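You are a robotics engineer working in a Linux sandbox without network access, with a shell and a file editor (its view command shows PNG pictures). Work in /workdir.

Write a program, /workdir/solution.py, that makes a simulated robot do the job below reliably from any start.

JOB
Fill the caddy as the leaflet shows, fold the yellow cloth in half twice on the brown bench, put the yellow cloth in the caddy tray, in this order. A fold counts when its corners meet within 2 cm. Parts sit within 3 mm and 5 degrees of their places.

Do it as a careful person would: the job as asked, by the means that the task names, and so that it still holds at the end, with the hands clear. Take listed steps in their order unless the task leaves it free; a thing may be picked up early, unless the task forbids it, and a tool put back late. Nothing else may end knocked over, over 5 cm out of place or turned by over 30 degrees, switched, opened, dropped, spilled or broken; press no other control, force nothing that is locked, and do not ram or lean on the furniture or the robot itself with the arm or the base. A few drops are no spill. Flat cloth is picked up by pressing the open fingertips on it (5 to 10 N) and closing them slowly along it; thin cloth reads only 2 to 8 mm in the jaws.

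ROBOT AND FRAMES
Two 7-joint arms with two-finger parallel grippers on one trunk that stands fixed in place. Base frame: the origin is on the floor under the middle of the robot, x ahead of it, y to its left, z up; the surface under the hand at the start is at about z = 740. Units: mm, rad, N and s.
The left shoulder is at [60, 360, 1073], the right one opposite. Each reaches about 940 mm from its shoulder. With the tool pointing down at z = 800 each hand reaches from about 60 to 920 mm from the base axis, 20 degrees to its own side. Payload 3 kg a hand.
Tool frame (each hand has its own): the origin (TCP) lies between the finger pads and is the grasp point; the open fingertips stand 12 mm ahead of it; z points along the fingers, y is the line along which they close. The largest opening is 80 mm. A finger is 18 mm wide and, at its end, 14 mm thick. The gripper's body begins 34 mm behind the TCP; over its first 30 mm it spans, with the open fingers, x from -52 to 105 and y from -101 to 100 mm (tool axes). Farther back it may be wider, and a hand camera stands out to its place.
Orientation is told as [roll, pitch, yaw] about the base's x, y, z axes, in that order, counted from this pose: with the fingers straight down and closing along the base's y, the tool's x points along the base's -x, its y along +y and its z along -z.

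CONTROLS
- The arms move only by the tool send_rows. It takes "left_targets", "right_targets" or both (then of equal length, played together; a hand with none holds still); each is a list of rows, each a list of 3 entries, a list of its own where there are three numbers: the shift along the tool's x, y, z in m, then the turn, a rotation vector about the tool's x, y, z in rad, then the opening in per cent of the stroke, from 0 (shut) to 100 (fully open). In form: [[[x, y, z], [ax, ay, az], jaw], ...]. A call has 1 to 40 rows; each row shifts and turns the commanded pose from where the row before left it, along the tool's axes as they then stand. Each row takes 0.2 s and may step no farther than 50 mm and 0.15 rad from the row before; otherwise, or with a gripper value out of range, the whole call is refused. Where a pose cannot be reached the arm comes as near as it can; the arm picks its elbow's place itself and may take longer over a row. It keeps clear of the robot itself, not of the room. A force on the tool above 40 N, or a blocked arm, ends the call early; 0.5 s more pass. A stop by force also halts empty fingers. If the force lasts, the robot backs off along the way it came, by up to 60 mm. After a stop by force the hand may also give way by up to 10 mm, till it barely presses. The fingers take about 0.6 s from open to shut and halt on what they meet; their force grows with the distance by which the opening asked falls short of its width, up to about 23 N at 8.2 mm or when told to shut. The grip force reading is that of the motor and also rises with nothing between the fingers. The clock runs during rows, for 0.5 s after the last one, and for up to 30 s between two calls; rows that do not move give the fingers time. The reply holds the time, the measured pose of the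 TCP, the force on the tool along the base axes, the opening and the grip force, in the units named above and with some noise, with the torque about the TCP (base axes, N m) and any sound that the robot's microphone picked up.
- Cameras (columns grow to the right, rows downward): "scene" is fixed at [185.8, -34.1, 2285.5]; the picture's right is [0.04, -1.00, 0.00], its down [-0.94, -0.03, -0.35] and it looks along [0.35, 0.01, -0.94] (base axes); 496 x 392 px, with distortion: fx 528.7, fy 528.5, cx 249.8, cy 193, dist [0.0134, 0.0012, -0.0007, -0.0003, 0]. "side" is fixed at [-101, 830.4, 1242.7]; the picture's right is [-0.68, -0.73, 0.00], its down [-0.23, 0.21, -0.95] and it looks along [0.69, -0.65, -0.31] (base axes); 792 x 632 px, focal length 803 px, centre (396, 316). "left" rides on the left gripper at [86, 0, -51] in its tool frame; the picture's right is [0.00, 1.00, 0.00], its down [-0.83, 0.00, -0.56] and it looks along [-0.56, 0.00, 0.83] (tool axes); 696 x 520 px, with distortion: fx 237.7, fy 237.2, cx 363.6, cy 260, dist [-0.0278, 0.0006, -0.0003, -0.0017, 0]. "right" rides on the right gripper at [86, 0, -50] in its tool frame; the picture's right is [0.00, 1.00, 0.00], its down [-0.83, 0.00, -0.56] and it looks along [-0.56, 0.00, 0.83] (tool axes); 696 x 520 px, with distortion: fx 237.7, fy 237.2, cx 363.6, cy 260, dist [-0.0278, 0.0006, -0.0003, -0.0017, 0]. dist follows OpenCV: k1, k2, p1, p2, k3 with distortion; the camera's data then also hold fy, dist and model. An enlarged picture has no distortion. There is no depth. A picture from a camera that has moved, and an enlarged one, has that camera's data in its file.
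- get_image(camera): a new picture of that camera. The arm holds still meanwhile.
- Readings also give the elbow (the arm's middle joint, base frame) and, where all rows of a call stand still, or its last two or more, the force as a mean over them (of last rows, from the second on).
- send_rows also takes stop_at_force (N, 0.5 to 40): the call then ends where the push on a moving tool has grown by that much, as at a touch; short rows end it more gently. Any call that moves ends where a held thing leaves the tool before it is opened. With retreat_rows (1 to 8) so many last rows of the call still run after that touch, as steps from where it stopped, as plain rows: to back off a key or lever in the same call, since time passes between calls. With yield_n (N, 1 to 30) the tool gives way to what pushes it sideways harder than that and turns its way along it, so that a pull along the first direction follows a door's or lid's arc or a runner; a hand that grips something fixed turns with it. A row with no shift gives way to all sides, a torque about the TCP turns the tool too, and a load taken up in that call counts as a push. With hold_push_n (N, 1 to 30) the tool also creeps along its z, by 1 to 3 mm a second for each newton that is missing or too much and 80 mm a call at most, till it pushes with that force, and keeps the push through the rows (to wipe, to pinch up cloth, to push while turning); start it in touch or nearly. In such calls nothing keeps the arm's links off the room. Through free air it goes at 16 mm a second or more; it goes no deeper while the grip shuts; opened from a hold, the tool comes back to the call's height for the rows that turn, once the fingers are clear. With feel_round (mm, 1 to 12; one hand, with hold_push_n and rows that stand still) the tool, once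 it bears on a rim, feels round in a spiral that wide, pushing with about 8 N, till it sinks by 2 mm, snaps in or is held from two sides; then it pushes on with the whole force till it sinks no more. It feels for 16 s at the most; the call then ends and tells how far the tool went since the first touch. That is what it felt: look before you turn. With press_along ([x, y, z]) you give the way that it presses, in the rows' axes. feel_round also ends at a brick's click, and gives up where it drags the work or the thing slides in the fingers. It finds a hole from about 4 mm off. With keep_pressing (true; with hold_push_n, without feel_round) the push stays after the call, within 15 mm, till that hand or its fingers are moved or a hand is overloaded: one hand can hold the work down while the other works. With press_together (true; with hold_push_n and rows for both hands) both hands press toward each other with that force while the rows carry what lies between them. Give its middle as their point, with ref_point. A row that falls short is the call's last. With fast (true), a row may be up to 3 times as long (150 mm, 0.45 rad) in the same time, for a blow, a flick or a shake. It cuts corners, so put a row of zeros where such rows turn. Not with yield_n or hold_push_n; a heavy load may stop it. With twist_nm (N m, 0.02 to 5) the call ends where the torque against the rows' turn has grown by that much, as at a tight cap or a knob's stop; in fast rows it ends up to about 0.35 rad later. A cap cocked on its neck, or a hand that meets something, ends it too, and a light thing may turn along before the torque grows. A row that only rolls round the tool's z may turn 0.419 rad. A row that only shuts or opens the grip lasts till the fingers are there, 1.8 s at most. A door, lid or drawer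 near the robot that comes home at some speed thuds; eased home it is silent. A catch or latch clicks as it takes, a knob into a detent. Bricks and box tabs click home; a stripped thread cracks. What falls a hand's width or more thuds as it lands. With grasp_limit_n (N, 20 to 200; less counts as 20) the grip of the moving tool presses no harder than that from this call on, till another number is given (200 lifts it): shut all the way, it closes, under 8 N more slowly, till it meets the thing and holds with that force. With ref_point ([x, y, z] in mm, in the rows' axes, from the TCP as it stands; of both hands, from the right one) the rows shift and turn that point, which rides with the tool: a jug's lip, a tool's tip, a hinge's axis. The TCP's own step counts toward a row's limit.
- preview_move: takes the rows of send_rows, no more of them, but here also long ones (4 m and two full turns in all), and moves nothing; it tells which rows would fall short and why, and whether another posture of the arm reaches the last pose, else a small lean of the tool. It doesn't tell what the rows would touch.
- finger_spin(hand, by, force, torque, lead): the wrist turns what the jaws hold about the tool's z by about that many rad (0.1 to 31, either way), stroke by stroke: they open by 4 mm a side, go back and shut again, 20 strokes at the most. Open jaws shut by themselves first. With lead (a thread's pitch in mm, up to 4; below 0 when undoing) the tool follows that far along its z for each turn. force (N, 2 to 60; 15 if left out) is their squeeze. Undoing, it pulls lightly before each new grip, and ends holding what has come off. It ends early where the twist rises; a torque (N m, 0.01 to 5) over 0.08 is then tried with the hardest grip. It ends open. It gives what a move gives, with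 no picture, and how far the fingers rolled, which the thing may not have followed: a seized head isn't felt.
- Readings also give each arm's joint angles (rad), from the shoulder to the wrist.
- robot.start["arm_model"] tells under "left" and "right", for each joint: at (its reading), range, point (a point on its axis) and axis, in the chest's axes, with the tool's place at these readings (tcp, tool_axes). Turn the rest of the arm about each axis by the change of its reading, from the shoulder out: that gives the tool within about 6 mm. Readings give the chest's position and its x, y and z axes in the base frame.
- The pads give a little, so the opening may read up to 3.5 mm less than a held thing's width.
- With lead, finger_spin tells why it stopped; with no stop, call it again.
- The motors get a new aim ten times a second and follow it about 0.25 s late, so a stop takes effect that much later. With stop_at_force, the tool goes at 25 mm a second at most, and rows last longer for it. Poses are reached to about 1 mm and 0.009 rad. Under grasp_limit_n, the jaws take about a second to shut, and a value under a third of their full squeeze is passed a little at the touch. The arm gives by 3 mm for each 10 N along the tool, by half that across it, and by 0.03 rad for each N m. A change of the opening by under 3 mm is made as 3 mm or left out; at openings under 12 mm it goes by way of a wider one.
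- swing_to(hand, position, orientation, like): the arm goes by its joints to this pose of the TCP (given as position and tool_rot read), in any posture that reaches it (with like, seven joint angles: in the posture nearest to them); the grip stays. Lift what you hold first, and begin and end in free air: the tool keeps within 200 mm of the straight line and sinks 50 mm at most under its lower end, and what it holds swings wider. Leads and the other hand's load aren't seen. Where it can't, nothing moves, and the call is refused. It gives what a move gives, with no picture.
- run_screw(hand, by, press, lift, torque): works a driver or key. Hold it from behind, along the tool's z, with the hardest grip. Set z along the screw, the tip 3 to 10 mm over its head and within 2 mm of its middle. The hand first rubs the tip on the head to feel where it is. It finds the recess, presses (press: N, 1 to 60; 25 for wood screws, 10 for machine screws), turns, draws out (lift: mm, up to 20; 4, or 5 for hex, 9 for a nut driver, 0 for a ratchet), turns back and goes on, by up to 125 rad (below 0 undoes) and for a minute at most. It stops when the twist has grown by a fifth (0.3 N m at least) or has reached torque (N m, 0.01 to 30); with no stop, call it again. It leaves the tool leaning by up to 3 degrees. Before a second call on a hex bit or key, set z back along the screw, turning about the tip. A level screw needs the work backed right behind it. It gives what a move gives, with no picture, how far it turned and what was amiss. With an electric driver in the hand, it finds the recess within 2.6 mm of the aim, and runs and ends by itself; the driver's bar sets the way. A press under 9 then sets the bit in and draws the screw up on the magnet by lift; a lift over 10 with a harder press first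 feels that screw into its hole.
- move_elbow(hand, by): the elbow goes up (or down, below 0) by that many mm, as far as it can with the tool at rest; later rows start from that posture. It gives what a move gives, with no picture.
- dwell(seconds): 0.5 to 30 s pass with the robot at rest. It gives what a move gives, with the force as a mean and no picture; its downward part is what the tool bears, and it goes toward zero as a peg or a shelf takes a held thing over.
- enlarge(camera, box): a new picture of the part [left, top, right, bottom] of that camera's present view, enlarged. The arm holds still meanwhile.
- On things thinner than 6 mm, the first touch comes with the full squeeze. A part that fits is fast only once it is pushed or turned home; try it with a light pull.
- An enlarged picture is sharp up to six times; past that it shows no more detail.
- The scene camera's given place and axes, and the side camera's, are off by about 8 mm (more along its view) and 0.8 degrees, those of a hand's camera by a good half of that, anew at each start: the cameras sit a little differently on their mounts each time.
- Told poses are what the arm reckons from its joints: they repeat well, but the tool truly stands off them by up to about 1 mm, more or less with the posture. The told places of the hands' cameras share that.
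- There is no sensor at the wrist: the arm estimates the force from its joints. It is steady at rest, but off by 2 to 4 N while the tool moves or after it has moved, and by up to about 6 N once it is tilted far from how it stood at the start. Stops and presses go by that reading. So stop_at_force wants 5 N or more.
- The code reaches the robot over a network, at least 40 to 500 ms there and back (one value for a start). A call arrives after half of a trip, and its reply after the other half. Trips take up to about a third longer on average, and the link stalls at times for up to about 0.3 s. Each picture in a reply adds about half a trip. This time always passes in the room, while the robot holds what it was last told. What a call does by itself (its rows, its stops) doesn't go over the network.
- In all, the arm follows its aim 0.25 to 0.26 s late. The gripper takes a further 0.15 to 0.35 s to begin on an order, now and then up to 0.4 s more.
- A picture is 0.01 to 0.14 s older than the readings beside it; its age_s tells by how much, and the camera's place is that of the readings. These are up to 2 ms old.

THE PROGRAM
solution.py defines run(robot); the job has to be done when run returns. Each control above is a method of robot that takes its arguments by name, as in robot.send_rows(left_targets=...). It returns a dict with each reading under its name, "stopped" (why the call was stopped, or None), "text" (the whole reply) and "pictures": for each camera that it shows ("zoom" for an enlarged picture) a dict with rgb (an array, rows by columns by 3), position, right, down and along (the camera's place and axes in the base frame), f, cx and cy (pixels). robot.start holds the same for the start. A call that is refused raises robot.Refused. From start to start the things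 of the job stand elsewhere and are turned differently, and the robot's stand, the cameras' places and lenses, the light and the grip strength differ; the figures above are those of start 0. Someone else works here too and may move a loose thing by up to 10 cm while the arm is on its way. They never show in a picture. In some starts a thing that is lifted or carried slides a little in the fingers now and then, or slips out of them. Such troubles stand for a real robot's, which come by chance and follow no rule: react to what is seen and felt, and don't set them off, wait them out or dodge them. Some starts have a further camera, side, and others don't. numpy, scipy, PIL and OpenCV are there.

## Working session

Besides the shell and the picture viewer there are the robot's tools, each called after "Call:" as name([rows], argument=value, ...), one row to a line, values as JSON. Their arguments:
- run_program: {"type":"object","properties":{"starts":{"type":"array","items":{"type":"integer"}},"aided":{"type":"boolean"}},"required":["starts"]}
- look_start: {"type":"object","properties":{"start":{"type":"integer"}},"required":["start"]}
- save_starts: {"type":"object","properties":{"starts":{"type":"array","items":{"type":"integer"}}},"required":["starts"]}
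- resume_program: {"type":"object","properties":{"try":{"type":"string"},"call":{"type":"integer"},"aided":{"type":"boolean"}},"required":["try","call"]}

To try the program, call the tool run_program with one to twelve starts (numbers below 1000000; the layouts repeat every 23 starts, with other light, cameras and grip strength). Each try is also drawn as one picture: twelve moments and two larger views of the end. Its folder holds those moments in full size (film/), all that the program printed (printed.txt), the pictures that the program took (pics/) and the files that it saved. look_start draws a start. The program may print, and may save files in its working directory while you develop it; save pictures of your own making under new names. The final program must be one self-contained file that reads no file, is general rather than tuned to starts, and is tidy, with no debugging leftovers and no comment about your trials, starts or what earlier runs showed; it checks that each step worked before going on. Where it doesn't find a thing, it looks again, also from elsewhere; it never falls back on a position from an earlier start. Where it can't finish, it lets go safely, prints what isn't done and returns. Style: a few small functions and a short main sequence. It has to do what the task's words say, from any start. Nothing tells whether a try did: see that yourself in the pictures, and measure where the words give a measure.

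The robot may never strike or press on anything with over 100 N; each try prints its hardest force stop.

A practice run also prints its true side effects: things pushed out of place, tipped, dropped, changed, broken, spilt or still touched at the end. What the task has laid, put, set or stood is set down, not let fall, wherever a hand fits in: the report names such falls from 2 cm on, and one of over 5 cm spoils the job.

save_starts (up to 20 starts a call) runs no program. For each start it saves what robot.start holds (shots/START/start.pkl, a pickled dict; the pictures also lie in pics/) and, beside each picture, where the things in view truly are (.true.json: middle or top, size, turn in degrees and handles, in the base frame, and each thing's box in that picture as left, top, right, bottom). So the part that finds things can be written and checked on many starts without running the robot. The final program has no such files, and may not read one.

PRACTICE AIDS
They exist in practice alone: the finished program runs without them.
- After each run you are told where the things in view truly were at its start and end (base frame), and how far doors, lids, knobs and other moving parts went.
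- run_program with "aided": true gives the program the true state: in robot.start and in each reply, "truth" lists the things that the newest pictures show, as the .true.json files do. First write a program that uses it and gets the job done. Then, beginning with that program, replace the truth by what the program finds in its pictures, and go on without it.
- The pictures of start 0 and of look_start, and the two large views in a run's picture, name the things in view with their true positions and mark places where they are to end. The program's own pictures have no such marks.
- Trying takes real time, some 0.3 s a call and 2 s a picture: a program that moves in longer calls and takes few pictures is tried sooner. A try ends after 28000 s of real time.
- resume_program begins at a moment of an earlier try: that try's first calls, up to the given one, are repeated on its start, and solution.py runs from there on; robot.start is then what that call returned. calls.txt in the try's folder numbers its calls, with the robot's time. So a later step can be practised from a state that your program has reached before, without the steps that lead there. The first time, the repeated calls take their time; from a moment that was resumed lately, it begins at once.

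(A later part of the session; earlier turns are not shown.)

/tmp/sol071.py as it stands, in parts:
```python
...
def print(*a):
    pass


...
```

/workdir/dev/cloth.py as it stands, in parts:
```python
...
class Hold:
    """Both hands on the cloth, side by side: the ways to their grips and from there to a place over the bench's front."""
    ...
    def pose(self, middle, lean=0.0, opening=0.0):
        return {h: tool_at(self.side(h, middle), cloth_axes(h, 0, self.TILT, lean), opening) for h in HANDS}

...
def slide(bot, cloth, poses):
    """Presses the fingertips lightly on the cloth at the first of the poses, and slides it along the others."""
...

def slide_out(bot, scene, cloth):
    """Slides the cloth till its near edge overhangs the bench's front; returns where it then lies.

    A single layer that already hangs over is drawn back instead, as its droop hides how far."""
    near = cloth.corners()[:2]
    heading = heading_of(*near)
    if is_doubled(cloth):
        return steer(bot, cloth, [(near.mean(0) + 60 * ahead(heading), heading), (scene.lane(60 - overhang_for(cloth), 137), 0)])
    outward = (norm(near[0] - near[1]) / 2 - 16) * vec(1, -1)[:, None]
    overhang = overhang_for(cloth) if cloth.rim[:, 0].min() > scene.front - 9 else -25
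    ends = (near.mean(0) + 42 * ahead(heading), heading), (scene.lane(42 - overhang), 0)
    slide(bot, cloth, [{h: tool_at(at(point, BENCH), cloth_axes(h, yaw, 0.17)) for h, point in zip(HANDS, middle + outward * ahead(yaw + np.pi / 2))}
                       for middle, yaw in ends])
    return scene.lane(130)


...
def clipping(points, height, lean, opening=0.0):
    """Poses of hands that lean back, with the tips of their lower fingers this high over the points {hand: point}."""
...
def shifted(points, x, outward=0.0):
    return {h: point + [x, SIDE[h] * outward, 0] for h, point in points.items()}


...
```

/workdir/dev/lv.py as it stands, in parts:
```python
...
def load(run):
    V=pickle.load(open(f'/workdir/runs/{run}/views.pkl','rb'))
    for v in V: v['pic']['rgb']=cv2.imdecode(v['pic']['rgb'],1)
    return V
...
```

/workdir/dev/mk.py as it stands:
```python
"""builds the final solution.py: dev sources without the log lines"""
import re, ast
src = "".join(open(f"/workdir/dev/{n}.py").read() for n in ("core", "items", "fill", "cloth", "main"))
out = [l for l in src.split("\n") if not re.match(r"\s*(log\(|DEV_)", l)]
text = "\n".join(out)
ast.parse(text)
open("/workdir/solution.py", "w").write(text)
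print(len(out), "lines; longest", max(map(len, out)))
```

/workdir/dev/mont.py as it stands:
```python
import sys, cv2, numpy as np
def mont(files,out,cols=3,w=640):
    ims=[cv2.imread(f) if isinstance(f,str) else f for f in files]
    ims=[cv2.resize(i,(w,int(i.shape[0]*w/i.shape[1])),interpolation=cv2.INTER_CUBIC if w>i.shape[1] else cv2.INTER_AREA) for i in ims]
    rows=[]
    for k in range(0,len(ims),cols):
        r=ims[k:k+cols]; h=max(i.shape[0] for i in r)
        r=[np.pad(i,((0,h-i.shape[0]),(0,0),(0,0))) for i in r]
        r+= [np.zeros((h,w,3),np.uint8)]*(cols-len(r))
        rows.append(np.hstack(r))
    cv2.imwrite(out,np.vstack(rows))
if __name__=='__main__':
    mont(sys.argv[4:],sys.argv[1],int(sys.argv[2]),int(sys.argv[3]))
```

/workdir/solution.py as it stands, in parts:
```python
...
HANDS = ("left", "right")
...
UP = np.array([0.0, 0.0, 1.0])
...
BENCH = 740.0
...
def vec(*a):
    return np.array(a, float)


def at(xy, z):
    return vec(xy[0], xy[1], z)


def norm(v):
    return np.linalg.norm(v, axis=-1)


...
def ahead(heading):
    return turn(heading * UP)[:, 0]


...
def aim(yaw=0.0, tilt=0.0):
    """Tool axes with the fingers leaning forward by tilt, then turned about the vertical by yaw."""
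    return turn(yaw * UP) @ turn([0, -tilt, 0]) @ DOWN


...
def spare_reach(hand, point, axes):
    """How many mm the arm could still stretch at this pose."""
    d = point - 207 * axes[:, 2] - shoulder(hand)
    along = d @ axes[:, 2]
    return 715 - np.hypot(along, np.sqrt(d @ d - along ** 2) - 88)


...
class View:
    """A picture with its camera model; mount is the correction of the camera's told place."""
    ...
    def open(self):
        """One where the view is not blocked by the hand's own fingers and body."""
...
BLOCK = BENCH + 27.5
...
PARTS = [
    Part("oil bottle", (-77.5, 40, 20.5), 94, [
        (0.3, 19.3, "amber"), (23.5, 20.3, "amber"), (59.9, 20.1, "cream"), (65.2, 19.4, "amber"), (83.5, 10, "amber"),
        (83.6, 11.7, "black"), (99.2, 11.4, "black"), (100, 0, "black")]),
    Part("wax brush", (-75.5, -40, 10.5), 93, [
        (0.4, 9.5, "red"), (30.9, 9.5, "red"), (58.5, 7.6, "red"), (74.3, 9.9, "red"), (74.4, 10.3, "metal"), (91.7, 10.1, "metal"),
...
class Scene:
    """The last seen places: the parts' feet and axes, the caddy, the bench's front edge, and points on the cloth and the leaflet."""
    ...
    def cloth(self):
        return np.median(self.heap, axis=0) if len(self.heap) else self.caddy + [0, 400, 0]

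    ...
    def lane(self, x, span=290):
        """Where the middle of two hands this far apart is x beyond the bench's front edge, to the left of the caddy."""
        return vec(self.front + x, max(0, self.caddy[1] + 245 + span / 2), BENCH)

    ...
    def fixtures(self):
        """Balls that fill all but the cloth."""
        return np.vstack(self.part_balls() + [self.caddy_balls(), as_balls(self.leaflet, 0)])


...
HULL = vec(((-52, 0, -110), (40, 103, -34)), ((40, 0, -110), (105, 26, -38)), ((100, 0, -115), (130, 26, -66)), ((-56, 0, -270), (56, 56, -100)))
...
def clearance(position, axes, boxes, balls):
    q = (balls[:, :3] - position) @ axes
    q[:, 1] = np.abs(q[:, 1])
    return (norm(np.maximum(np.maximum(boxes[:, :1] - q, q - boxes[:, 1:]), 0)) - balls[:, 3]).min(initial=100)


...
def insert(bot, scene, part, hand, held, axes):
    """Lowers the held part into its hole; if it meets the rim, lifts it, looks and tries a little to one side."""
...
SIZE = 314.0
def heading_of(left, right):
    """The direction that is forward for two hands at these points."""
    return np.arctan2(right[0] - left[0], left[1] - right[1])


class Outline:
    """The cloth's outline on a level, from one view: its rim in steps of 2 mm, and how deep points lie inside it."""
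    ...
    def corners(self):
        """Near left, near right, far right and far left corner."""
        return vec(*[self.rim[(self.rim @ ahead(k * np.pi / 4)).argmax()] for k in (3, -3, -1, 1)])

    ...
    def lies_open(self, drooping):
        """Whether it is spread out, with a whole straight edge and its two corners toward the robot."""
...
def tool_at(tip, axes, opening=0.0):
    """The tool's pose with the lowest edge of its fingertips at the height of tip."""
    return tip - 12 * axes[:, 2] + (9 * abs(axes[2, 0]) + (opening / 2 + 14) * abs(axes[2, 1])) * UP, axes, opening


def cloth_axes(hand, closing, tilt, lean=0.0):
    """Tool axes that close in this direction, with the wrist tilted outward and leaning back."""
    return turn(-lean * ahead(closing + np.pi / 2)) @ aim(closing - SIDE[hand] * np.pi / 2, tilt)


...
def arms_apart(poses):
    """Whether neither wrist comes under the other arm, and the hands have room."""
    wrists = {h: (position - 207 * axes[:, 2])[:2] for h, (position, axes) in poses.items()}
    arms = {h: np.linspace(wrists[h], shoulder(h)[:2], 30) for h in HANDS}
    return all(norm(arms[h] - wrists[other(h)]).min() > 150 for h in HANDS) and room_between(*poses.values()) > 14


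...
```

View /workdir/dev/m.png

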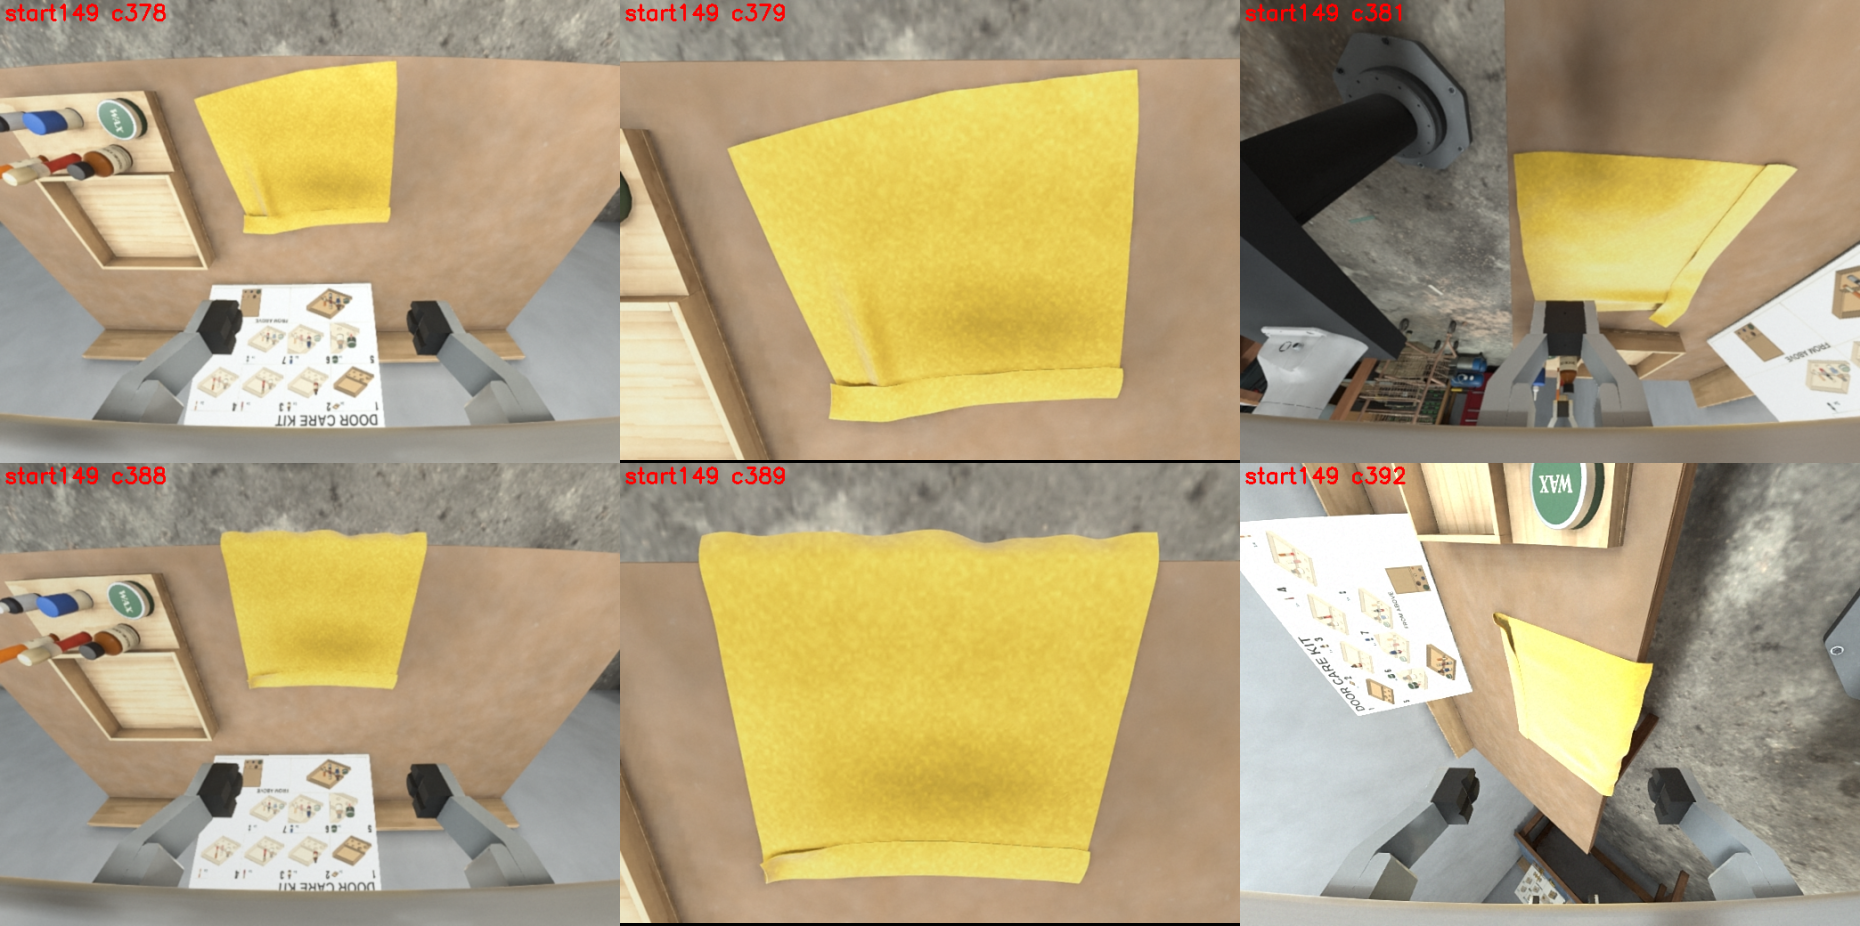

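```bash
cd /workdir && grep -n "^class Scene" -A32 solution.py; python - <<'E'
import glob,cv2,sys,json
sys.path.insert(0,'dev')
from mont import mont
ims=[]
for f in sorted(glob.glob('runs/088_start144/pics/*_zoom.png')):
    p=json.load(open(f[:-3]+'json'))
    if p['position'][2]>1100:
        im=cv2.imread(f); cv2.putText(im,f.split('/')[-1][:3],(5,42),0,1.6,(0,0,255),3); ims.append(im)
mont(ims,'dev/m.png',6,310)
E
```

```text
682:class Scene:
683-    """The last seen places: the parts' feet and axes, the caddy, the bench's front edge, and points on the cloth and the leaflet."""
684-
685-    def __init__(self):
686-        self.poses, self.seated, self.empty_pinches = {}, [], []
687-        self.caddy, self.caddy_axes, self.front = None, LEVEL, None
688-        self.heap = self.leaflet = np.zeros((0, 3))
689-        self.doubtful = self.caddy_lost = False
690-
691-    @property
692-    def loose(self):
693-        return [part for part in PARTS if part not in self.seated]
694-
695-    @property
696-    def cloth(self):
697-        return np.median(self.heap, axis=0) if len(self.heap) else self.caddy + [0, 400, 0]
698-
699-    @property
700-    def tray(self):
701-        return self.caddy + self.caddy_axes @ vec(60, 0, SEAT - BLOCK)
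702-
703-    def over_tray(self, points, margin=0):
704-        return (np.abs((points - self.tray) @ self.caddy_axes)[..., :2] < vec(102, 117) + margin).all(-1)
705-
706-    def lane(self, x, span=290):
707-        """Where the middle of two hands this far apart is x beyond the bench's front edge, to the left of the caddy."""
708-        return vec(self.front + x, max(0, self.caddy[1] + 245 + span / 2), BENCH)
709-
710-    def hole(self, part):
711-        return self.caddy + self.caddy_axes @ part.hole
712-
713-    def seat(self, part):
714-        return at(self.hole(part), SEAT)
```

View /workdir/dev/m.png

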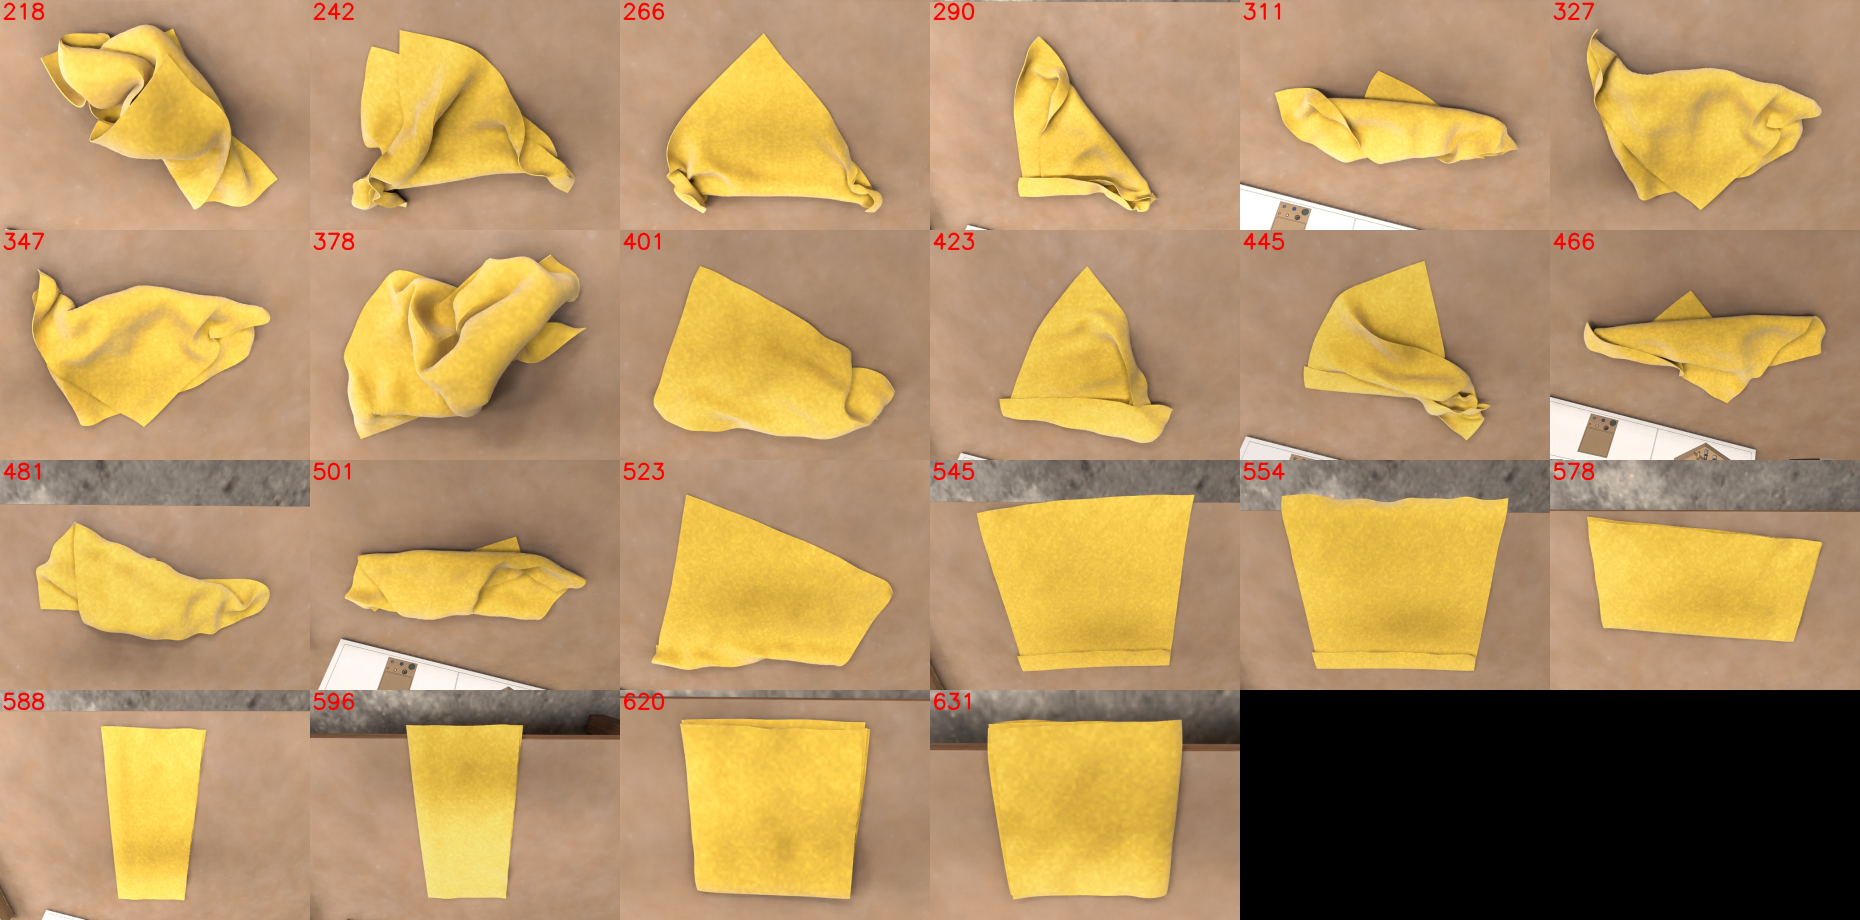

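```bash
cd /workdir && grep -n "^BENCH\|^SEAT\|BLOCK *=\|SEAT *=" solution.py; grep -n "^class Outline" -A40 solution.py | head -70; grep -n "def see_cloth" -A28 solution.py; grep -n "^class View" -A22 solution.py; grep -n "def spare_reach" -A12 solution.py; cat dev/b.sh; cat dev/full.py; ls -t dev/*.py | head -12
```

```text
20:BENCH = 740.0
340:BLOCK = BENCH + 27.5
341:SEAT = BENCH + 8
1281:class Outline:
1282-    """The cloth's outline on a level, from one view: its rim in steps of 2 mm, and how deep points lie inside it."""
1283-
1284-    def __init__(self, view, near, level=BENCH, reach=400):
1285-        self.eye, self.level, self.origin = view.eye, level, at(near, level + 2) - vec(reach, reach, 0)
1286-        ground = self.origin + grid(np.arange(2 * reach), np.arange(2 * reach))
1287-        mask = (sample(yellow(view), view.pixels(ground)) > 0.5).astype(np.uint8).reshape(2 * reach, -1)
1288-        contours = cv2.findContours(cv2.morphologyEx(mask, cv2.MORPH_OPEN, np.ones((2, 2))), cv2.RETR_EXTERNAL, cv2.CHAIN_APPROX_NONE)[0]
1289-        contour = max(contours, key=cv2.contourArea, default=np.zeros((1, 1, 2), np.int32))
1290-        self.area = cv2.contourArea(contour)
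1291-        if self.area < 5000:
1292-            raise Trouble("the cloth was not seen")
1293-        mask = cv2.drawContours(0 * mask, [contour], 0, 1, -1)
1294-        self.inside = cv2.distanceTransform(mask, cv2.DIST_L2, 5)
1295-        self.points = ground[mask.ravel() > 0][::37]
1296-        self.middle = self.points.mean(0)
1297-        rim = gaussian_filter1d(contour[:, 0, ::-1].astype(float), 1.5, axis=0, mode="wrap")
1298-        run = np.r_[0, np.cumsum(norm(np.diff(rim, axis=0)))]
1299-        steps = np.arange(0, run[-1], 2)
1300-        self.rim = self.origin + np.column_stack([np.interp(steps, run, rim[:, 0]), np.interp(steps, run, rim[:, 1]), 0 * steps])
1301-        self.whole = view.shows(view.pixels(self.rim + 6 * unit(self.rim - self.middle))).all()
1302-        self.steady = False
1303-
1304-    def depth(self, points):
1305-        return sample(self.inside, (points - self.origin)[..., 1::-1])
1306-
1307-    def still_in(self, view):
1308-        """Whether another view shows the cloth where it was, at one of the heights that it may have."""
1309-        points = self.points[self.depth(self.points) > 6]
1310-        pixels = view.pixels(points + np.linspace(0, 0.15, 4)[:, None, None] * (self.eye - points))
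1311-        found = sample(yellow(view), pixels).max(0)[view.shows(pixels).all(0)]
1312-        return found.sum() >= 0.92 * len(found)
1313-
1314-    def angles(self, chord):
1315-        """The inner angle (degrees) at each point of the rim, between chords of this length."""
1316-        a, b = (unit(np.roll(self.rim, k * chord // 2, 0) - self.rim) for k in (-1, 1))
1317-        return np.degrees(np.arccos(np.clip((a * b).sum(1), -1, 1))) + 180 * (self.depth(self.rim + 5 * unit(a + b)) < 1)
1318-
1319-    def tips(self):
1320-        """The places where the rim turns sharply outward, each with its likeness to a free corner."""
1321-        near, far = self.angles(20), self.angles(44)
1371:def see_cloth(bot, scene, near):
1372-    """The cloth's outline from above; the left hand looks where it is expected, then round about."""
1373-    withdraw(bot, "right")
1374-    for around in (None, None, 0, None, 300, None, -300, None):
1375-        place = near if around is None else scene.lane(180) + [0, around, 0]
1376-        try:
1377-            follow(bot, [{"left": raised(bot, 140)["left"]}] + [{"left": viewpoint("left", place - [30, 0, 0], 0.0, 1080)}] * 2, within=40)
1378-            cloth = Outline(bot.look("left"), place)
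1379-            near = cloth.middle
1380-            if norm(near[:2] - place[:2]) < 150:
1381-                cloth = Outline(bot.look("left", near + 1.15 * (cloth.rim - near)), near, reach=300)
1382-                if cloth.whole:
1383-                    return cloth
1384-        except Trouble:
1385-            unwind(bot)
1386-    raise Trouble("the cloth was not found")
1387-
1388-
1389-def see_tray(bot, scene):
1390-    """The outline of the cloth in the tray, if it is there."""
1391-    tray = scene.tray
1392-    look = viewpoint("right", tray + [20, 0, 0], np.pi, 1000, 60)
1393-    withdraw(bot, "left")
1394-    follow(bot, [{"right": raised(bot, 190)["right"]}] + [{"right": look}] * 2, within=np.inf)
1395-    try:
1396-        cloth = Outline(bot.look("right", tray + square(130, 130)), tray, SEAT + 4, 200)
1397-    except Trouble:
1398-        return None
1399-    return cloth if scene.over_tray(cloth.middle) else None
134:class View:
135-    """A picture with its camera model; mount is the correction of the camera's told place."""
136-
137-    def __init__(self, picture, mount=np.zeros(6), hand=None, tool=None):
138-        self.picture, self.hand, self.tool = picture, hand, tool
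139-        self.rgb = picture["rgb"]
140-        self.focal = vec(picture["f"], picture.get("fy", picture["f"]))
141-        self.centre = vec(picture["cx"], picture["cy"])
142-        self.dist = np.asarray(picture.get("dist", np.zeros(5)), float)
143-        self.maps = {}
144-        self.remount(mount)
145-
146-    def remount(self, mount):
147-        told = np.column_stack([self.picture[k] for k in ("right", "down", "along")])
148-        self.axes = told @ turn(mount[3:])
149-        self.eye = self.picture["position"] + told @ mount[:3]
150-
151-    def pixels(self, points):
152-        c = (np.asarray(points, float) - self.eye) @ self.axes
153-        x, y = (np.clip(c[..., k] / np.maximum(c[..., 2], 1e-3), -2.2, 2.2) for k in (0, 1))
154-        k1, k2, p1, p2, k3 = self.dist
155-        s = x * x + y * y
156-        g = 1 + s * (k1 + s * (k2 + s * k3))
98:def spare_reach(hand, point, axes):
99-    """How many mm the arm could still stretch at this pose."""
100-    d = point - 207 * axes[:, 2] - shoulder(hand)
101-    along = d @ axes[:, 2]
102-    return 715 - np.hypot(along, np.sqrt(d @ d - along ** 2) - 88)
103-
104-
105-def within_reach(hand, position, axes):
106-    """The pose, drawn toward the shoulder as far as the arm needs."""
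107-    while spare_reach(hand, position, axes) < 25:
108-        position = position + 10 * unit(shoulder(hand) - position + [0, 0, -200]) * [1, 1, 0.1]
109-    return position, axes
110-
cd /workdir; f=""; for n in "$@"; do f="$f dev/$n.py"; done; cat $f > solution.py && python -c "import solution" && wc -l solution.py


_open_out, _fill = open_out, fill_caddy
T0 = []


def open_out(*a):
    if time.time() - T0[0] > 2400:
        raise Exception("out of time")
    return _open_out(*a)


def fill_caddy(*a):
    T0.append(time.time())
    _fill(*a)
    log("FILLED", round(time.time() - T0[0]))


def print(*a):
    pass
dev/solution_088.py
dev/c25.py
dev/cloth.py
dev/c24.py
dev/cloth_083.py
dev/c23.py
dev/cloth_082.py
dev/c22.py
dev/fill.py
dev/v2.py
dev/v1.py
dev/solution_081.py
```

```bash
cd /workdir && cat > dev/w1.py <<'E'
import sys,glob,json,cv2,numpy as np,re
sys.path.insert(0,'/workdir'); sys.path.insert(0,'/workdir/dev')
from solution import *
def mk(cy):
    s=Scene(); s.caddy=vec(730,cy,BLOCK); s.front=523; s.seated=list(PARTS); return s
BY={1:150,13:150,10:50,11:50,15:50,17:50,21:50,22:50,0:0,19:0,2:-50,9:-50,12:-50,14:-50,16:-50,18:-350}
def load(f):
    p=json.load(open(f[:-3]+'json')); p['rgb']=cv2.imread(f)[...,::-1].copy(); return View(p)
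def cases():
  for r in sorted(glob.glob('runs/088_*')+glob.glob('runs/081_*')+glob.glob('runs/072_*')):
    st=int(r.split('start')[1]); cy=BY.get(st%23,-150)-320; s=mk(cy)
    for f in sorted(glob.glob(r+'/pics/*_zoom.png')):
        p=json.load(open(f[:-3]+'json'))
        if p['position'][2]<1100: continue
        v=load(f); near=v.eye+np.array(p['along'])*(740-v.eye[2])/p['along'][2]
        try: c=Outline(v,near,reach=300)
        except Trouble: continue
        if c.area>0.7*SIZE**2 and c.lies_open(False):
            yield f,s,c
if __name__=='__main__':
  for f,s,c in cases():
    near=c.corners()[:2]; h=heading_of(*near)
    out=(norm(near[0]-near[1])/2-16)
    pt=near.mean(0)+42*ahead(h)-out*ahead(h+np.pi/2)
    cl=[round(clearance(*tool_at(at(pt,BENCH),cloth_axes('right',h,t))[:2],HULL,s.fixtures())) for t in (0.17,0.05,-0.07,-0.19,-0.31,-0.43)]
    print(f.split('/')[1],f[-12:-9],'corner',np.round(near[1,:2]-[0,s.caddy[1]]),'head',round(h,2),cl)
E
time python dev/w1.py
```

```text
072_start115 272 corner [530. 229.] head 0.0 [-7, 8, 26, 43, 56, 69]
072_start115 281 corner [513. 235.] head 0.01 [3, 16, 32, 50, 63, 76]
072_start116 284 corner [532. 238.] head -0.01 [2, 15, 32, 51, 64, 77]
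072_start117 388 corner [532. 227.] head 0.01 [-8, 7, 25, 42, 55, 68]
072_start118 324 corner [600. 290.] head 0.21 [54, 66, 82, 100, 100, 100]
072_start119 298 corner [532. 287.] head -0.0 [47, 61, 75, 92, 100, 100]
072_start119 307 corner [502. 310.] head -0.0 [66, 80, 97, 100, 100, 100]
072_start120 398 corner [542. 297.] head 0.03 [55, 70, 85, 100, 100, 100]
072_start121 338 corner [528. 338.] head -0.0 [92, 100, 100, 100, 100, 100]
072_start121 347 corner [503. 314.] head -0.01 [70, 84, 100, 100, 100, 100]
072_start122 002 corner [529. 321.] head 0.0 [76, 90, 100, 100, 100, 100]
072_start122 020 corner [532. 320.] head 0.0 [76, 89, 100, 100, 100, 100]
072_start122 037 corner [528. 321.] head -0.0 [76, 90, 100, 100, 100, 100]
072_start122 054 corner [529. 322.] head -0.0 [77, 90, 100, 100, 100, 100]
072_start122 071 corner [541. 304.] head 0.03 [61, 76, 92, 100, 100, 100]
072_start122 078 corner [542. 303.] head 0.03 [61, 75, 91, 100, 100, 100]
072_start122 084 corner [541. 303.] head 0.04 [61, 75, 92, 100, 100, 100]
072_start122 306 corner [527. 358.] head -0.13 [100, 100, 100, 100, 100, 100]
072_start122 312 corner [534. 358.] head -0.11 [100, 100, 100, 100, 100, 100]
072_start122 319 corner [529. 358.] head -0.12 [100, 100, 100, 100, 100, 100]
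072_start122 325 corner [530. 358.] head -0.12 [100, 100, 100, 100, 100, 100]
072_start122 332 corner [531. 358.] head -0.12 [100, 100, 100, 100, 100, 100]
072_start122 338 corner [530. 358.] head -0.12 [100, 100, 100, 100, 100, 100]
072_start122 346 corner [529. 359.] head -0.13 [100, 100, 100, 100, 100, 100]
072_start122 364 corner [530. 324.] head -0.04 [77, 91, 100, 100, 100, 100]
072_start122 370 corner [531. 325.] head -0.04 [78, 91, 100, 100, 100, 100]
072_start122 377 corner [530. 325.] head -0.04 [78, 91, 100, 100, 100, 100]
072_start122 383 corner [531. 325.] head -0.04 [78, 91, 100, 100, 100, 100]
072_start122 390 corner [532. 325.] head -0.03 [78, 91, 100, 100, 100, 100]
072_start122 396 corner [529. 324.] head -0.04 [77, 91, 100, 100, 100, 100]
072_start122 402 corner [530. 325.] head -0.04 [77, 91, 100, 100, 100, 100]
072_start122 420 corner [531. 316.] head 0.0 [72, 85, 100, 100, 100, 100]
072_start122 427 corner [534. 316.] head -0.0 [71, 85, 100, 100, 100, 100]
072_start122 445 corner [529. 316.] head 0.0 [71, 85, 100, 100, 100, 100]
072_start122 462 corner [529. 316.] head 0.0 [72, 86, 100, 100, 100, 100]
072_start122 480 corner [531. 315.] head -0.0 [71, 85, 100, 100, 100, 100]
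072_start122 498 corner [529. 315.] head 0.0 [71, 85, 100, 100, 100, 100]
072_start122 806 corner [536. 312.] head 0.02 [68, 83, 99, 100, 100, 100]
072_start122 812 corner [536. 313.] head 0.02 [69, 83, 100, 100, 100, 100]
072_start122 818 corner [536. 313.] head 0.01 [69, 83, 100, 100, 100, 100]
072_start122 824 corner [536. 313.] head 0.02 [69, 83, 100, 100, 100, 100]
072_start122 830 corner [536. 313.] head 0.02 [70, 84, 100, 100, 100, 100]
072_start122 837 corner [536. 312.] head 0.02 [69, 83, 99, 100, 100, 100]
072_start122 843 corner [535. 314.] head 0.01 [70, 84, 100, 100, 100, 100]
072_start122 862 corner [532. 320.] head -0.01 [75, 89, 100, 100, 100, 100]
072_start122 868 corner [531. 320.] head -0.01 [75, 88, 100, 100, 100, 100]
072_start122 875 corner [528. 320.] head -0.02 [74, 88, 100, 100, 100, 100]
072_start122 881 corner [532. 320.] head -0.01 [75, 89, 100, 100, 100, 100]
072_start122 887 corner [529. 320.] head -0.02 [74, 88, 100, 100, 100, 100]
072_start122 893 corner [528. 319.] head -0.02 [74, 87, 100, 100, 100, 100]
072_start122 899 corner [530. 320.] head -0.02 [75, 88, 100, 100, 100, 100]
072_start122 906 corner [527. 320.] head -0.02 [74, 88, 100, 100, 100, 100]
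072_start122 912 corner [532. 320.] head -0.01 [76, 89, 100, 100, 100, 100]
072_start122 920 corner [530. 320.] head -0.01 [75, 88, 100, 100, 100, 100]
072_start122 926 corner [531. 320.] head -0.01 [75, 88, 100, 100, 100, 100]
072_start122 932 corner [531. 320.] head -0.01 [74, 88, 100, 100, 100, 100]
072_start122 938 corner [530. 321.] head -0.02 [75, 89, 100, 100, 100, 100]
072_start122 944 corner [530. 320.] head -0.02 [74, 88, 100, 100, 100, 100]
072_start122 961 corner [528. 318.] head 0.0 [74, 88, 100, 100, 100, 100]
072_start122 968 corner [529. 318.] head -0.0 [74, 87, 100, 100, 100, 100]
072_start122 985 corner [530. 320.] head 0.0 [75, 89, 100, 100, 100, 100]
072_start123 300 corner [529. 311.] head 0.0 [67, 81, 97, 100, 100, 100]
072_start123 310 corner [505. 318.] head -0.01 [73, 87, 100, 100, 100, 100]
072_start123 394 corner [609. 277.] head 0.26 [42, 55, 71, 90, 100, 100]
072_start123 489 corner [531. 325.] head -0.03 [78, 92, 100, 100, 100, 100]
072_start123 498 corner [505. 317.] head -0.01 [72, 86, 100, 100, 100, 100]
072_start123 784 corner [527. 291.] head -0.08 [46, 60, 74, 91, 100, 100]
072_start124 342 corner [527. 220.] head -0.03 [-15, 1, 19, 33, 46, 60]
072_start124 352 corner [502. 236.] head 0.0 [9, 20, 36, 53, 65, 79]
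072_start125 297 corner [580. 201.] head 0.14 [-6, 2, 10, 22, 35, 49]
072_start125 307 corner [506. 234.] head -0.0 [6, 18, 33, 51, 63, 76]
072_start126 338 corner [532. 207.] head -0.0 [-19, -4, 11, 23, 37, 51]
081_start127 587 corner [529. 242.] head 0.0 [5, 19, 35, 54, 67, 81]
081_start128 307 corner [529. 237.] head -0.04 [-2, 12, 29, 47, 60, 74]
081_start128 317 corner [504. 226.] head 0.01 [1, 13, 29, 44, 56, 70]
081_start129 461 corner [530. 241.] head -0.02 [3, 17, 34, 52, 65, 79]
081_start129 470 corner [503. 236.] head 0.0 [9, 20, 36, 54, 66, 79]
081_start130 280 corner [540. 292.] head -0.16 [44, 57, 71, 88, 100, 100]
081_start130 290 corner [509. 235.] head 0.01 [4, 17, 33, 51, 63, 77]
081_start131 299 corner [538. 231.] head 0.04 [-3, 12, 29, 47, 60, 73]
081_start131 308 corner [507. 234.] head 0.01 [4, 17, 33, 51, 63, 76]
081_start132 277 corner [529. 242.] head -0.02 [4, 18, 34, 53, 66, 80]
081_start132 536 corner [539. 202.] head 0.02 [-18, -4, 7, 19, 33, 48]
081_start133 256 corner [532. 527.] head -0.07 [100, 100, 100, 100, 100, 100]
081_start133 266 corner [513. 515.] head 0.01 [100, 100, 100, 100, 100, 100]
081_start134 350 corner [529. 279.] head -0.0 [40, 52, 67, 84, 100, 100]
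081_start134 373 corner [621. 175.] head 0.29 [0, 1, 12, 23, 35, 47]
081_start134 383 corner [501. 230.] head -0.01 [7, 18, 33, 48, 60, 74]
081_start135 347 corner [548. 304.] head 0.06 [62, 76, 93, 100, 100, 100]
081_start135 357 corner [504. 312.] head -0.02 [67, 81, 98, 100, 100, 100]
081_start136 520 corner [533. 233.] head -0.0 [-3, 12, 29, 47, 60, 73]
081_start136 530 corner [546. 231.] head 0.01 [-4, 10, 28, 46, 58, 72]
081_start137 359 corner [534. 240.] head -0.0 [4, 17, 34, 53, 66, 79]
081_start137 369 corner [504. 238.] head 0.0 [10, 22, 37, 55, 67, 80]
081_start138 348 corner [530. 224.] head -0.0 [-11, 5, 23, 38, 51, 65]
081_start138 358 corner [503. 233.] head 0.01 [6, 18, 34, 51, 63, 76]
088_start139 395 corner [532. 230.] head 0.01 [-4, 10, 28, 45, 58, 72]
088_start139 405 corner [510. 237.] head -0.02 [5, 18, 33, 51, 63, 77]
088_start140 394 corner [530. 213.] head -0.01 [-19, -2, 16, 28, 41, 55]
088_start141 369 corner [541. 312.] head 0.03 [69, 83, 100, 100, 100, 100]
088_start141 379 corner [503. 319.] head -0.0 [74, 88, 100, 100, 100, 100]
088_start142 376 corner [533. 319.] head -0.0 [75, 88, 100, 100, 100, 100]
088_start142 385 corner [500. 314.] head -0.0 [70, 84, 100, 100, 100, 100]
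088_start143 318 corner [527. 305.] head -0.0 [62, 76, 92, 100, 100, 100]
088_start143 341 corner [529. 321.] head -0.02 [75, 89, 100, 100, 100, 100]
088_start144 545 corner [536. 293.] head 0.02 [52, 67, 81, 98, 100, 100]
088_start145 292 corner [526. 299.] head -0.08 [53, 68, 82, 98, 100, 100]
088_start147 393 corner [532. 234.] head -0.0 [-1, 13, 30, 48, 61, 74]
088_start147 416 corner [562. 207.] head 0.1 [-19, -3, 13, 25, 38, 53]
088_start149 379 corner [575. 187.] head 0.15 [-15, -10, -3, 9, 23, 38]
088_start151 374 corner [551. 232.] head 0.03 [-3, 11, 29, 47, 59, 73]
088_start156 346 corner [527. 515.] head -0.01 [100, 100, 100, 100, 100, 100]
real	0m34.639s
user	1m3.903s
sys	0m3.350s
```

```bash
cd /workdir && cp dev/cloth.py dev/cloth_088.py && python - <<'E'
p='dev/cloth.py'; s=open(p).read()
old=s[s.index("    slide(bot, cloth, [{h: tool_at(at(point, BENCH), cloth_axes(h, yaw, 0.17))"):s.index("    return scene.lane(130)\n")]
print(old)
new='''    ways = [tilted_clear(scene, h, [(middle + out * ahead(yaw + np.pi / 2), yaw) for middle, yaw in ends]) for h, out in zip(HANDS, outward)]
    slide(bot, cloth, [dict(zip(HANDS, poses)) for poses in zip(*ways)])
'''
s=s.replace(old,new)
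s=s.replace("outward = (norm(near[0] - near[1]) / 2 - 16) * vec(1, -1)[:, None]","outward = (norm(near[0] - near[1]) / 2 - 16) * vec(1, -1)")
s=s.replace('''def slide_out(bot, scene, cloth):''','''def tilted_clear(scene, hand, way):
    """Poses with the shut fingertips along [(place, yaw), ...], and the wrist tilted outward no farther than the caddy allows."""
    balls = scene.fixtures()
    ways = [[tool_at(at(place, BENCH), cloth_axes(hand, yaw, tilt)) for place, yaw in way] for tilt in np.arange(0.17, -0.4, -0.06)]
    return max(ways, key=lambda poses: min(4, *(clearance(*pose[:2], HULL, balls) for pose in poses)))


def slide_out(bot, scene, cloth):''')
open(p,'w').write(s)
E
python dev/mk.py; python dev/chk.py; diff dev/solution_088.py solution.py
cat > dev/w2.py <<'E'
import sys; sys.path.insert(0,'/workdir/dev')
from w1 import *
from scipy.spatial.transform import Rotation as R, Slerp
def along(s,poses,h='right'):
    out=[]; b=s.fixtures()
    for a,c in zip(poses,poses[1:]):
        a,c=a[h],c[h]; sl=Slerp([0,1],R.from_matrix([a[1],c[1]]))
        out.append(round(min(clearance(a[0]+t*(c[0]-a[0]),sl(t).as_matrix(),HULL,b) for t in np.linspace(0,1,15))))
    return out
for cy in (-170,-270,-370):
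    s=mk(cy); print('caddy',cy)
    for span in (200,290,400):
        hd=Hold.__new__(Hold); hd.span=span
        front, late, end, stroke = (s.lane(x, span + 15) + z * UP for x, z in ((-80, 315), (158, 40), (245, 10), (285, 7)))
        print(' spread',span,along(s,[hd.pose(front),hd.pose(front-168*UP),hd.pose(late,.12),hd.pose(end,.25),hd.pose(stroke,.25,26)]))
    for w,ins in ((300,13),(140,32)):
      for y in (206,220,240):
        clips={'left':vec(520,cy+y+w-16,742),'right':vec(520,cy+y+ins,742)}; lean=.7
        goal=shifted(clips,65)
        P=[clipping(shifted(clips,-55),-30,lean),clipping(clips,3,lean),clipping(clips, 40, lean), clipping(shifted(clips, -20), 200, 0.4),clipping(shifted(clips, -67), 200, 0.3),clipping(shifted(clips, 163), 90, 0.4), clipping(shifted(clips, 298), 47, 0.5),clipping(shifted(clips, 185), 138, 0.17),clipping(shifted(goal, 70), 90, 0.5), clipping(shifted(goal, 20), 45, lean),clipping(goal, 18, lean),clipping(shifted(goal, -50), 14, lean - 0.2),clipping(shifted(goal, -60, 20), 150, 0.4, 28)]
        print(' fold',w,y,along(s,P))
    for name,way in (('round',[(vec(660,cy+390,0),0),(s.lane(180,200),0),(s.lane(180,200),-1.6),(s.lane(175,137),-1.6)]),('about',[(vec(640,cy+315,0),-1.57),(s.lane(130,200),-1.57),(s.lane(130,200),.05),(s.lane(50,137),.05)]),('out',[(vec(610,cy+315,0),0),(s.lane(42,137),0)])):
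        print(' steer',name,along(s,[{'left':tool_at(at(p,BENCH),aim(y),80)} for p,y in way],'left'))
E
python dev/w2.py
```

```text
    slide(bot, cloth, [{h: tool_at(at(point, BENCH), cloth_axes(h, yaw, 0.17)) for h, point in zip(HANDS, middle + outward * ahead(yaw + np.pi / 2))}
                       for middle, yaw in ends])

1911 lines; longest 159
undefined set()
unused set()
1697a1698,1704
> def tilted_clear(scene, hand, way):
>     """Poses with the shut fingertips along [(place, yaw), ...], and the wrist tilted outward no farther than the caddy allows."""
>     balls = scene.fixtures()
>     ways = [[tool_at(at(place, BENCH), cloth_axes(hand, yaw, tilt)) for place, yaw in way] for tilt in np.arange(0.17, -0.4, -0.06)]
>     return max(ways, key=lambda poses: min(4, *(clearance(*pose[:2], HULL, balls) for pose in poses)))
> 
> 
1706c1713
<     outward = (norm(near[0] - near[1]) / 2 - 16) * vec(1, -1)[:, None]
---
>     outward = (norm(near[0] - near[1]) / 2 - 16) * vec(1, -1)
1709,1710c1716,1717
<     slide(bot, cloth, [{h: tool_at(at(point, BENCH), cloth_axes(h, yaw, 0.17)) for h, point in zip(HANDS, middle + outward * ahead(yaw + np.pi / 2))}
<                        for middle, yaw in ends])
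---
>     ways = [tilted_clear(scene, h, [(middle + out * ahead(yaw + np.pi / 2), yaw) for middle, yaw in ends]) for h, out in zip(HANDS, outward)]
>     slide(bot, cloth, [dict(zip(HANDS, poses)) for poses in zip(*ways)])
caddy -170
 spread 200 [100, 26, 10, 10]
 spread 290 [100, 26, 10, 10]
 spread 400 [100, 26, 10, 10]
 fold 300 206 [46, 46, 60, 100, 39, 21, 21, 39, 6, 1, 1, 31]
 fold 300 220 [44, 44, 63, 100, 49, 19, 19, 44, 16, 9, 9, 32]
 fold 300 240 [45, 45, 67, 100, 65, 23, 23, 54, 24, 17, 17, 34]
 fold 140 206 [36, 36, 57, 100, 45, 12, 12, 41, 9, 0, 0, 23]
 fold 140 220 [37, 37, 58, 100, 57, 17, 17, 44, 13, 7, 7, 25]
 fold 140 240 [47, 47, 64, 100, 65, 25, 25, 51, 24, 17, 17, 38]
 steer round [100, 100, 100]
 steer about [100, 100, 87]
 steer out [87]
caddy -270
 spread 200 [100, 26, 10, 10]
 spread 290 [100, 26, 10, 10]
 spread 400 [100, 26, 10, 10]
 fold 300 206 [54, 54, 68, 100, 51, 28, 28, 46, 15, 9, 9, 38]
 fold 300 220 [52, 52, 72, 100, 60, 26, 26, 51, 24, 18, 18, 41]
 fold 300 240 [54, 54, 77, 100, 74, 31, 31, 62, 36, 25, 25, 44]
 fold 140 206 [44, 44, 65, 100, 54, 19, 19, 47, 21, 9, 9, 33]
 fold 140 220 [46, 46, 68, 100, 65, 23, 23, 54, 25, 17, 17, 35]
 fold 140 240 [54, 54, 73, 100, 74, 36, 36, 61, 35, 29, 29, 45]
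 steer round [100, 100, 100]
 steer about [100, 100, 87]
 steer out [87]
caddy -370
 spread 200 [100, 38, 7, 7]
 spread 290 [100, 26, 10, 10]
 spread 400 [100, 26, 10, 10]
 fold 300 206 [62, 62, 77, 100, 63, 35, 35, 54, 25, 19, 19, 45]
 fold 300 220 [61, 61, 81, 100, 72, 34, 34, 59, 33, 27, 27, 50]
 fold 300 240 [63, 63, 87, 100, 81, 40, 40, 69, 44, 33, 33, 53]
 fold 140 206 [53, 53, 74, 100, 64, 27, 27, 54, 28, 19, 19, 42]
 fold 140 220 [55, 55, 78, 100, 74, 31, 31, 62, 36, 25, 25, 44]
 fold 140 240 [62, 62, 83, 100, 83, 44, 44, 71, 47, 40, 40, 54]
 steer round [100, 100, 100]
 steer about [100, 100, 100]
 steer out [89]
```

```bash
cd /workdir && cat > dev/w3.py <<'E'
import sys; sys.path.insert(0,'/workdir/dev'); sys.path.insert(0,'/workdir')
import importlib.util, w1, solution as N
from w1 import *
sp=importlib.util.spec_from_file_location('O','/workdir/dev/solution_088.py'); O=importlib.util.module_from_spec(sp); sp.loader.exec_module(O)
got={}
N.slide=lambda b,c,p: got.__setitem__('n',p); O.slide=lambda b,c,p: got.__setitem__('o',p)
for f,s,c in cases():
    if '072_' in f: continue
    N.slide_out(None,s,c); O.slide_out(None,s,c)
    d={h:max(norm(a[h][0]-b[h][0]) for a,b in zip(got['n'],got['o'])) for h in HANDS}
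    r=got['n'][0]['right']
    print(f.split('/')[1],f[-12:-9],{h:round(v,1) for h,v in d.items()},'tilt',round(float(np.arcsin(r[1][1,2])),2),'clear',[round(clearance(*p['right'][:2],HULL,s.fixtures())) for p in got['n']],'reach',[round(spare_reach('right',*p['right'][:2])) for p in got['n']],arms_apart({h:got['n'][0][h][:2] for h in HANDS}))
E
python dev/w3.py | awk '!/right.: (np.float64\()?0.0/' ; grep -n -i -E "trial|debug|earlier|start [0-9]|TODO|truth|open\(|imread|imwrite|log\(" solution.py; sed -n 1,40p solution.py
```

```text
081_start128 307 {'left': np.float64(0.0), 'right': np.float64(0.8)} tilt 0.11 clear [5, 7] reach [131, 152] True
081_start128 317 {'left': np.float64(0.0), 'right': np.float64(1.7)} tilt 0.05 clear [13, 10] reach [148, 111] True
081_start129 461 {'left': np.float64(0.0), 'right': np.float64(0.8)} tilt 0.11 clear [9, 9] reach [230, 255] True
081_start129 470 {'left': np.float64(0.0), 'right': np.float64(0.8)} tilt 0.11 clear [14, 6] reach [255, 216] True
081_start130 280 {'left': np.float64(0.0), 'right': np.float64(0.8)} tilt 0.11 clear [51, 8] reach [152, 209] True
081_start130 290 {'left': np.float64(0.0), 'right': np.float64(1.7)} tilt 0.05 clear [17, 12] reach [198, 167] True
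081_start131 299 {'left': np.float64(0.0), 'right': np.float64(0.8)} tilt 0.11 clear [4, 9] reach [226, 255] True
081_start131 308 {'left': np.float64(0.0), 'right': np.float64(1.7)} tilt 0.05 clear [17, 10] reach [248, 213] True
081_start132 277 {'left': np.float64(0.0), 'right': np.float64(0.8)} tilt 0.11 clear [10, 9] reach [185, 208] True
081_start132 536 {'left': np.float64(0.0), 'right': np.float64(3.0)} tilt -0.07 clear [7, 33] reach [179, 188] True
081_start134 350 {'left': np.float64(0.0), 'right': np.float64(0.8)} tilt 0.11 clear [47, 8] reach [191, 234] True
081_start134 373 {'left': np.float64(0.0), 'right': np.float64(2.5)} tilt -0.01 clear [6, 24] reach [147, 222] True
081_start134 383 {'left': np.float64(0.0), 'right': np.float64(0.8)} tilt 0.11 clear [12, 7] reach [239, 195] True
081_start136 520 {'left': np.float64(0.0), 'right': np.float64(0.8)} tilt 0.11 clear [4, 10] reach [186, 208] True
081_start136 530 {'left': np.float64(0.0), 'right': np.float64(1.7)} tilt 0.05 clear [10, 17] reach [170, 201] True
081_start137 359 {'left': np.float64(0.0), 'right': np.float64(0.8)} tilt 0.11 clear [10, 8] reach [181, 209] True
081_start137 369 {'left': np.float64(0.0), 'right': np.float64(0.8)} tilt 0.11 clear [15, 5] reach [206, 172] True
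081_start138 348 {'left': np.float64(0.0), 'right': np.float64(1.7)} tilt 0.05 clear [5, 14] reach [211, 229] True
081_start138 358 {'left': np.float64(0.0), 'right': np.float64(0.8)} tilt 0.11 clear [12, 4] reach [235, 197] True
088_start139 395 {'left': np.float64(0.0), 'right': np.float64(1.7)} tilt 0.05 clear [10, 16] reach [124, 142] True
088_start139 405 {'left': np.float64(0.0), 'right': np.float64(0.8)} tilt 0.11 clear [11, 7] reach [145, 115] True
088_start140 394 {'left': np.float64(0.0), 'right': np.float64(2.5)} tilt -0.01 clear [7, 25] reach [232, 245] True
088_start147 393 {'left': np.float64(0.0), 'right': np.float64(0.8)} tilt 0.11 clear [5, 8] reach [231, 255] True
088_start147 416 {'left': np.float64(0.0), 'right': np.float64(2.5)} tilt -0.01 clear [5, 26] reach [205, 244] True
088_start149 379 {'left': np.float64(0.0), 'right': np.float64(4.3)} tilt -0.19 clear [9, 52] reach [147, 172] True
088_start151 374 {'left': np.float64(0.0), 'right': np.float64(1.7)} tilt 0.05 clear [11, 18] reach [108, 141] True
165:    def open(self):
187:        f = np.log((self.soft + 12) / (bench + 12))
1336:    def lies_open(self, drooping):
1363:    light = np.log(sample(view.soft, view.pixels(points)) + 30)
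1854:    if stage == OPENED and cloth.lies_open(drooping=tries > 0) or stage == DOUBLED and cloth.oblong(HALF, WHOLE):
"""Fills the caddy in the leaflet's order, folds the yellow cloth in half twice on the bench, and lays it in the caddy's tray.

Everything is found with the two hand cameras. Lengths are in mm and angles in rad, in the base frame unless told otherwise.
"""
from collections import namedtuple
from functools import cached_property
from itertools import islice, permutations, product

import cv2
import numpy as np
from scipy.ndimage import gaussian_filter, gaussian_filter1d, maximum_filter, maximum_filter1d, minimum_filter1d, uniform_filter1d
from scipy.optimize import least_squares
from scipy.spatial.transform import Rotation

HANDS = ("left", "right")
SIDE = {"left": 1, "right": -1}
DOWN = np.diag([-1.0, 1.0, -1.0])
UP = np.array([0.0, 0.0, 1.0])
LEVEL = np.eye(3)
BENCH = 740.0
CHANCE = np.random.default_rng(0)


class Trouble(Exception):
    """A step could not be completed."""


# ---------------------------------------------------------------- geometry

def first(items):
    return items[0]


def vec(*a):
    return np.array(a, float)


def at(xy, z):
    return vec(xy[0], xy[1], z)
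```

```bash
cd /workdir && python dev/mk.py && python dev/chk.py && cp solution.py dev/solution_089.py
```

```text
1911 lines; longest 159
undefined set()
unused set()
```

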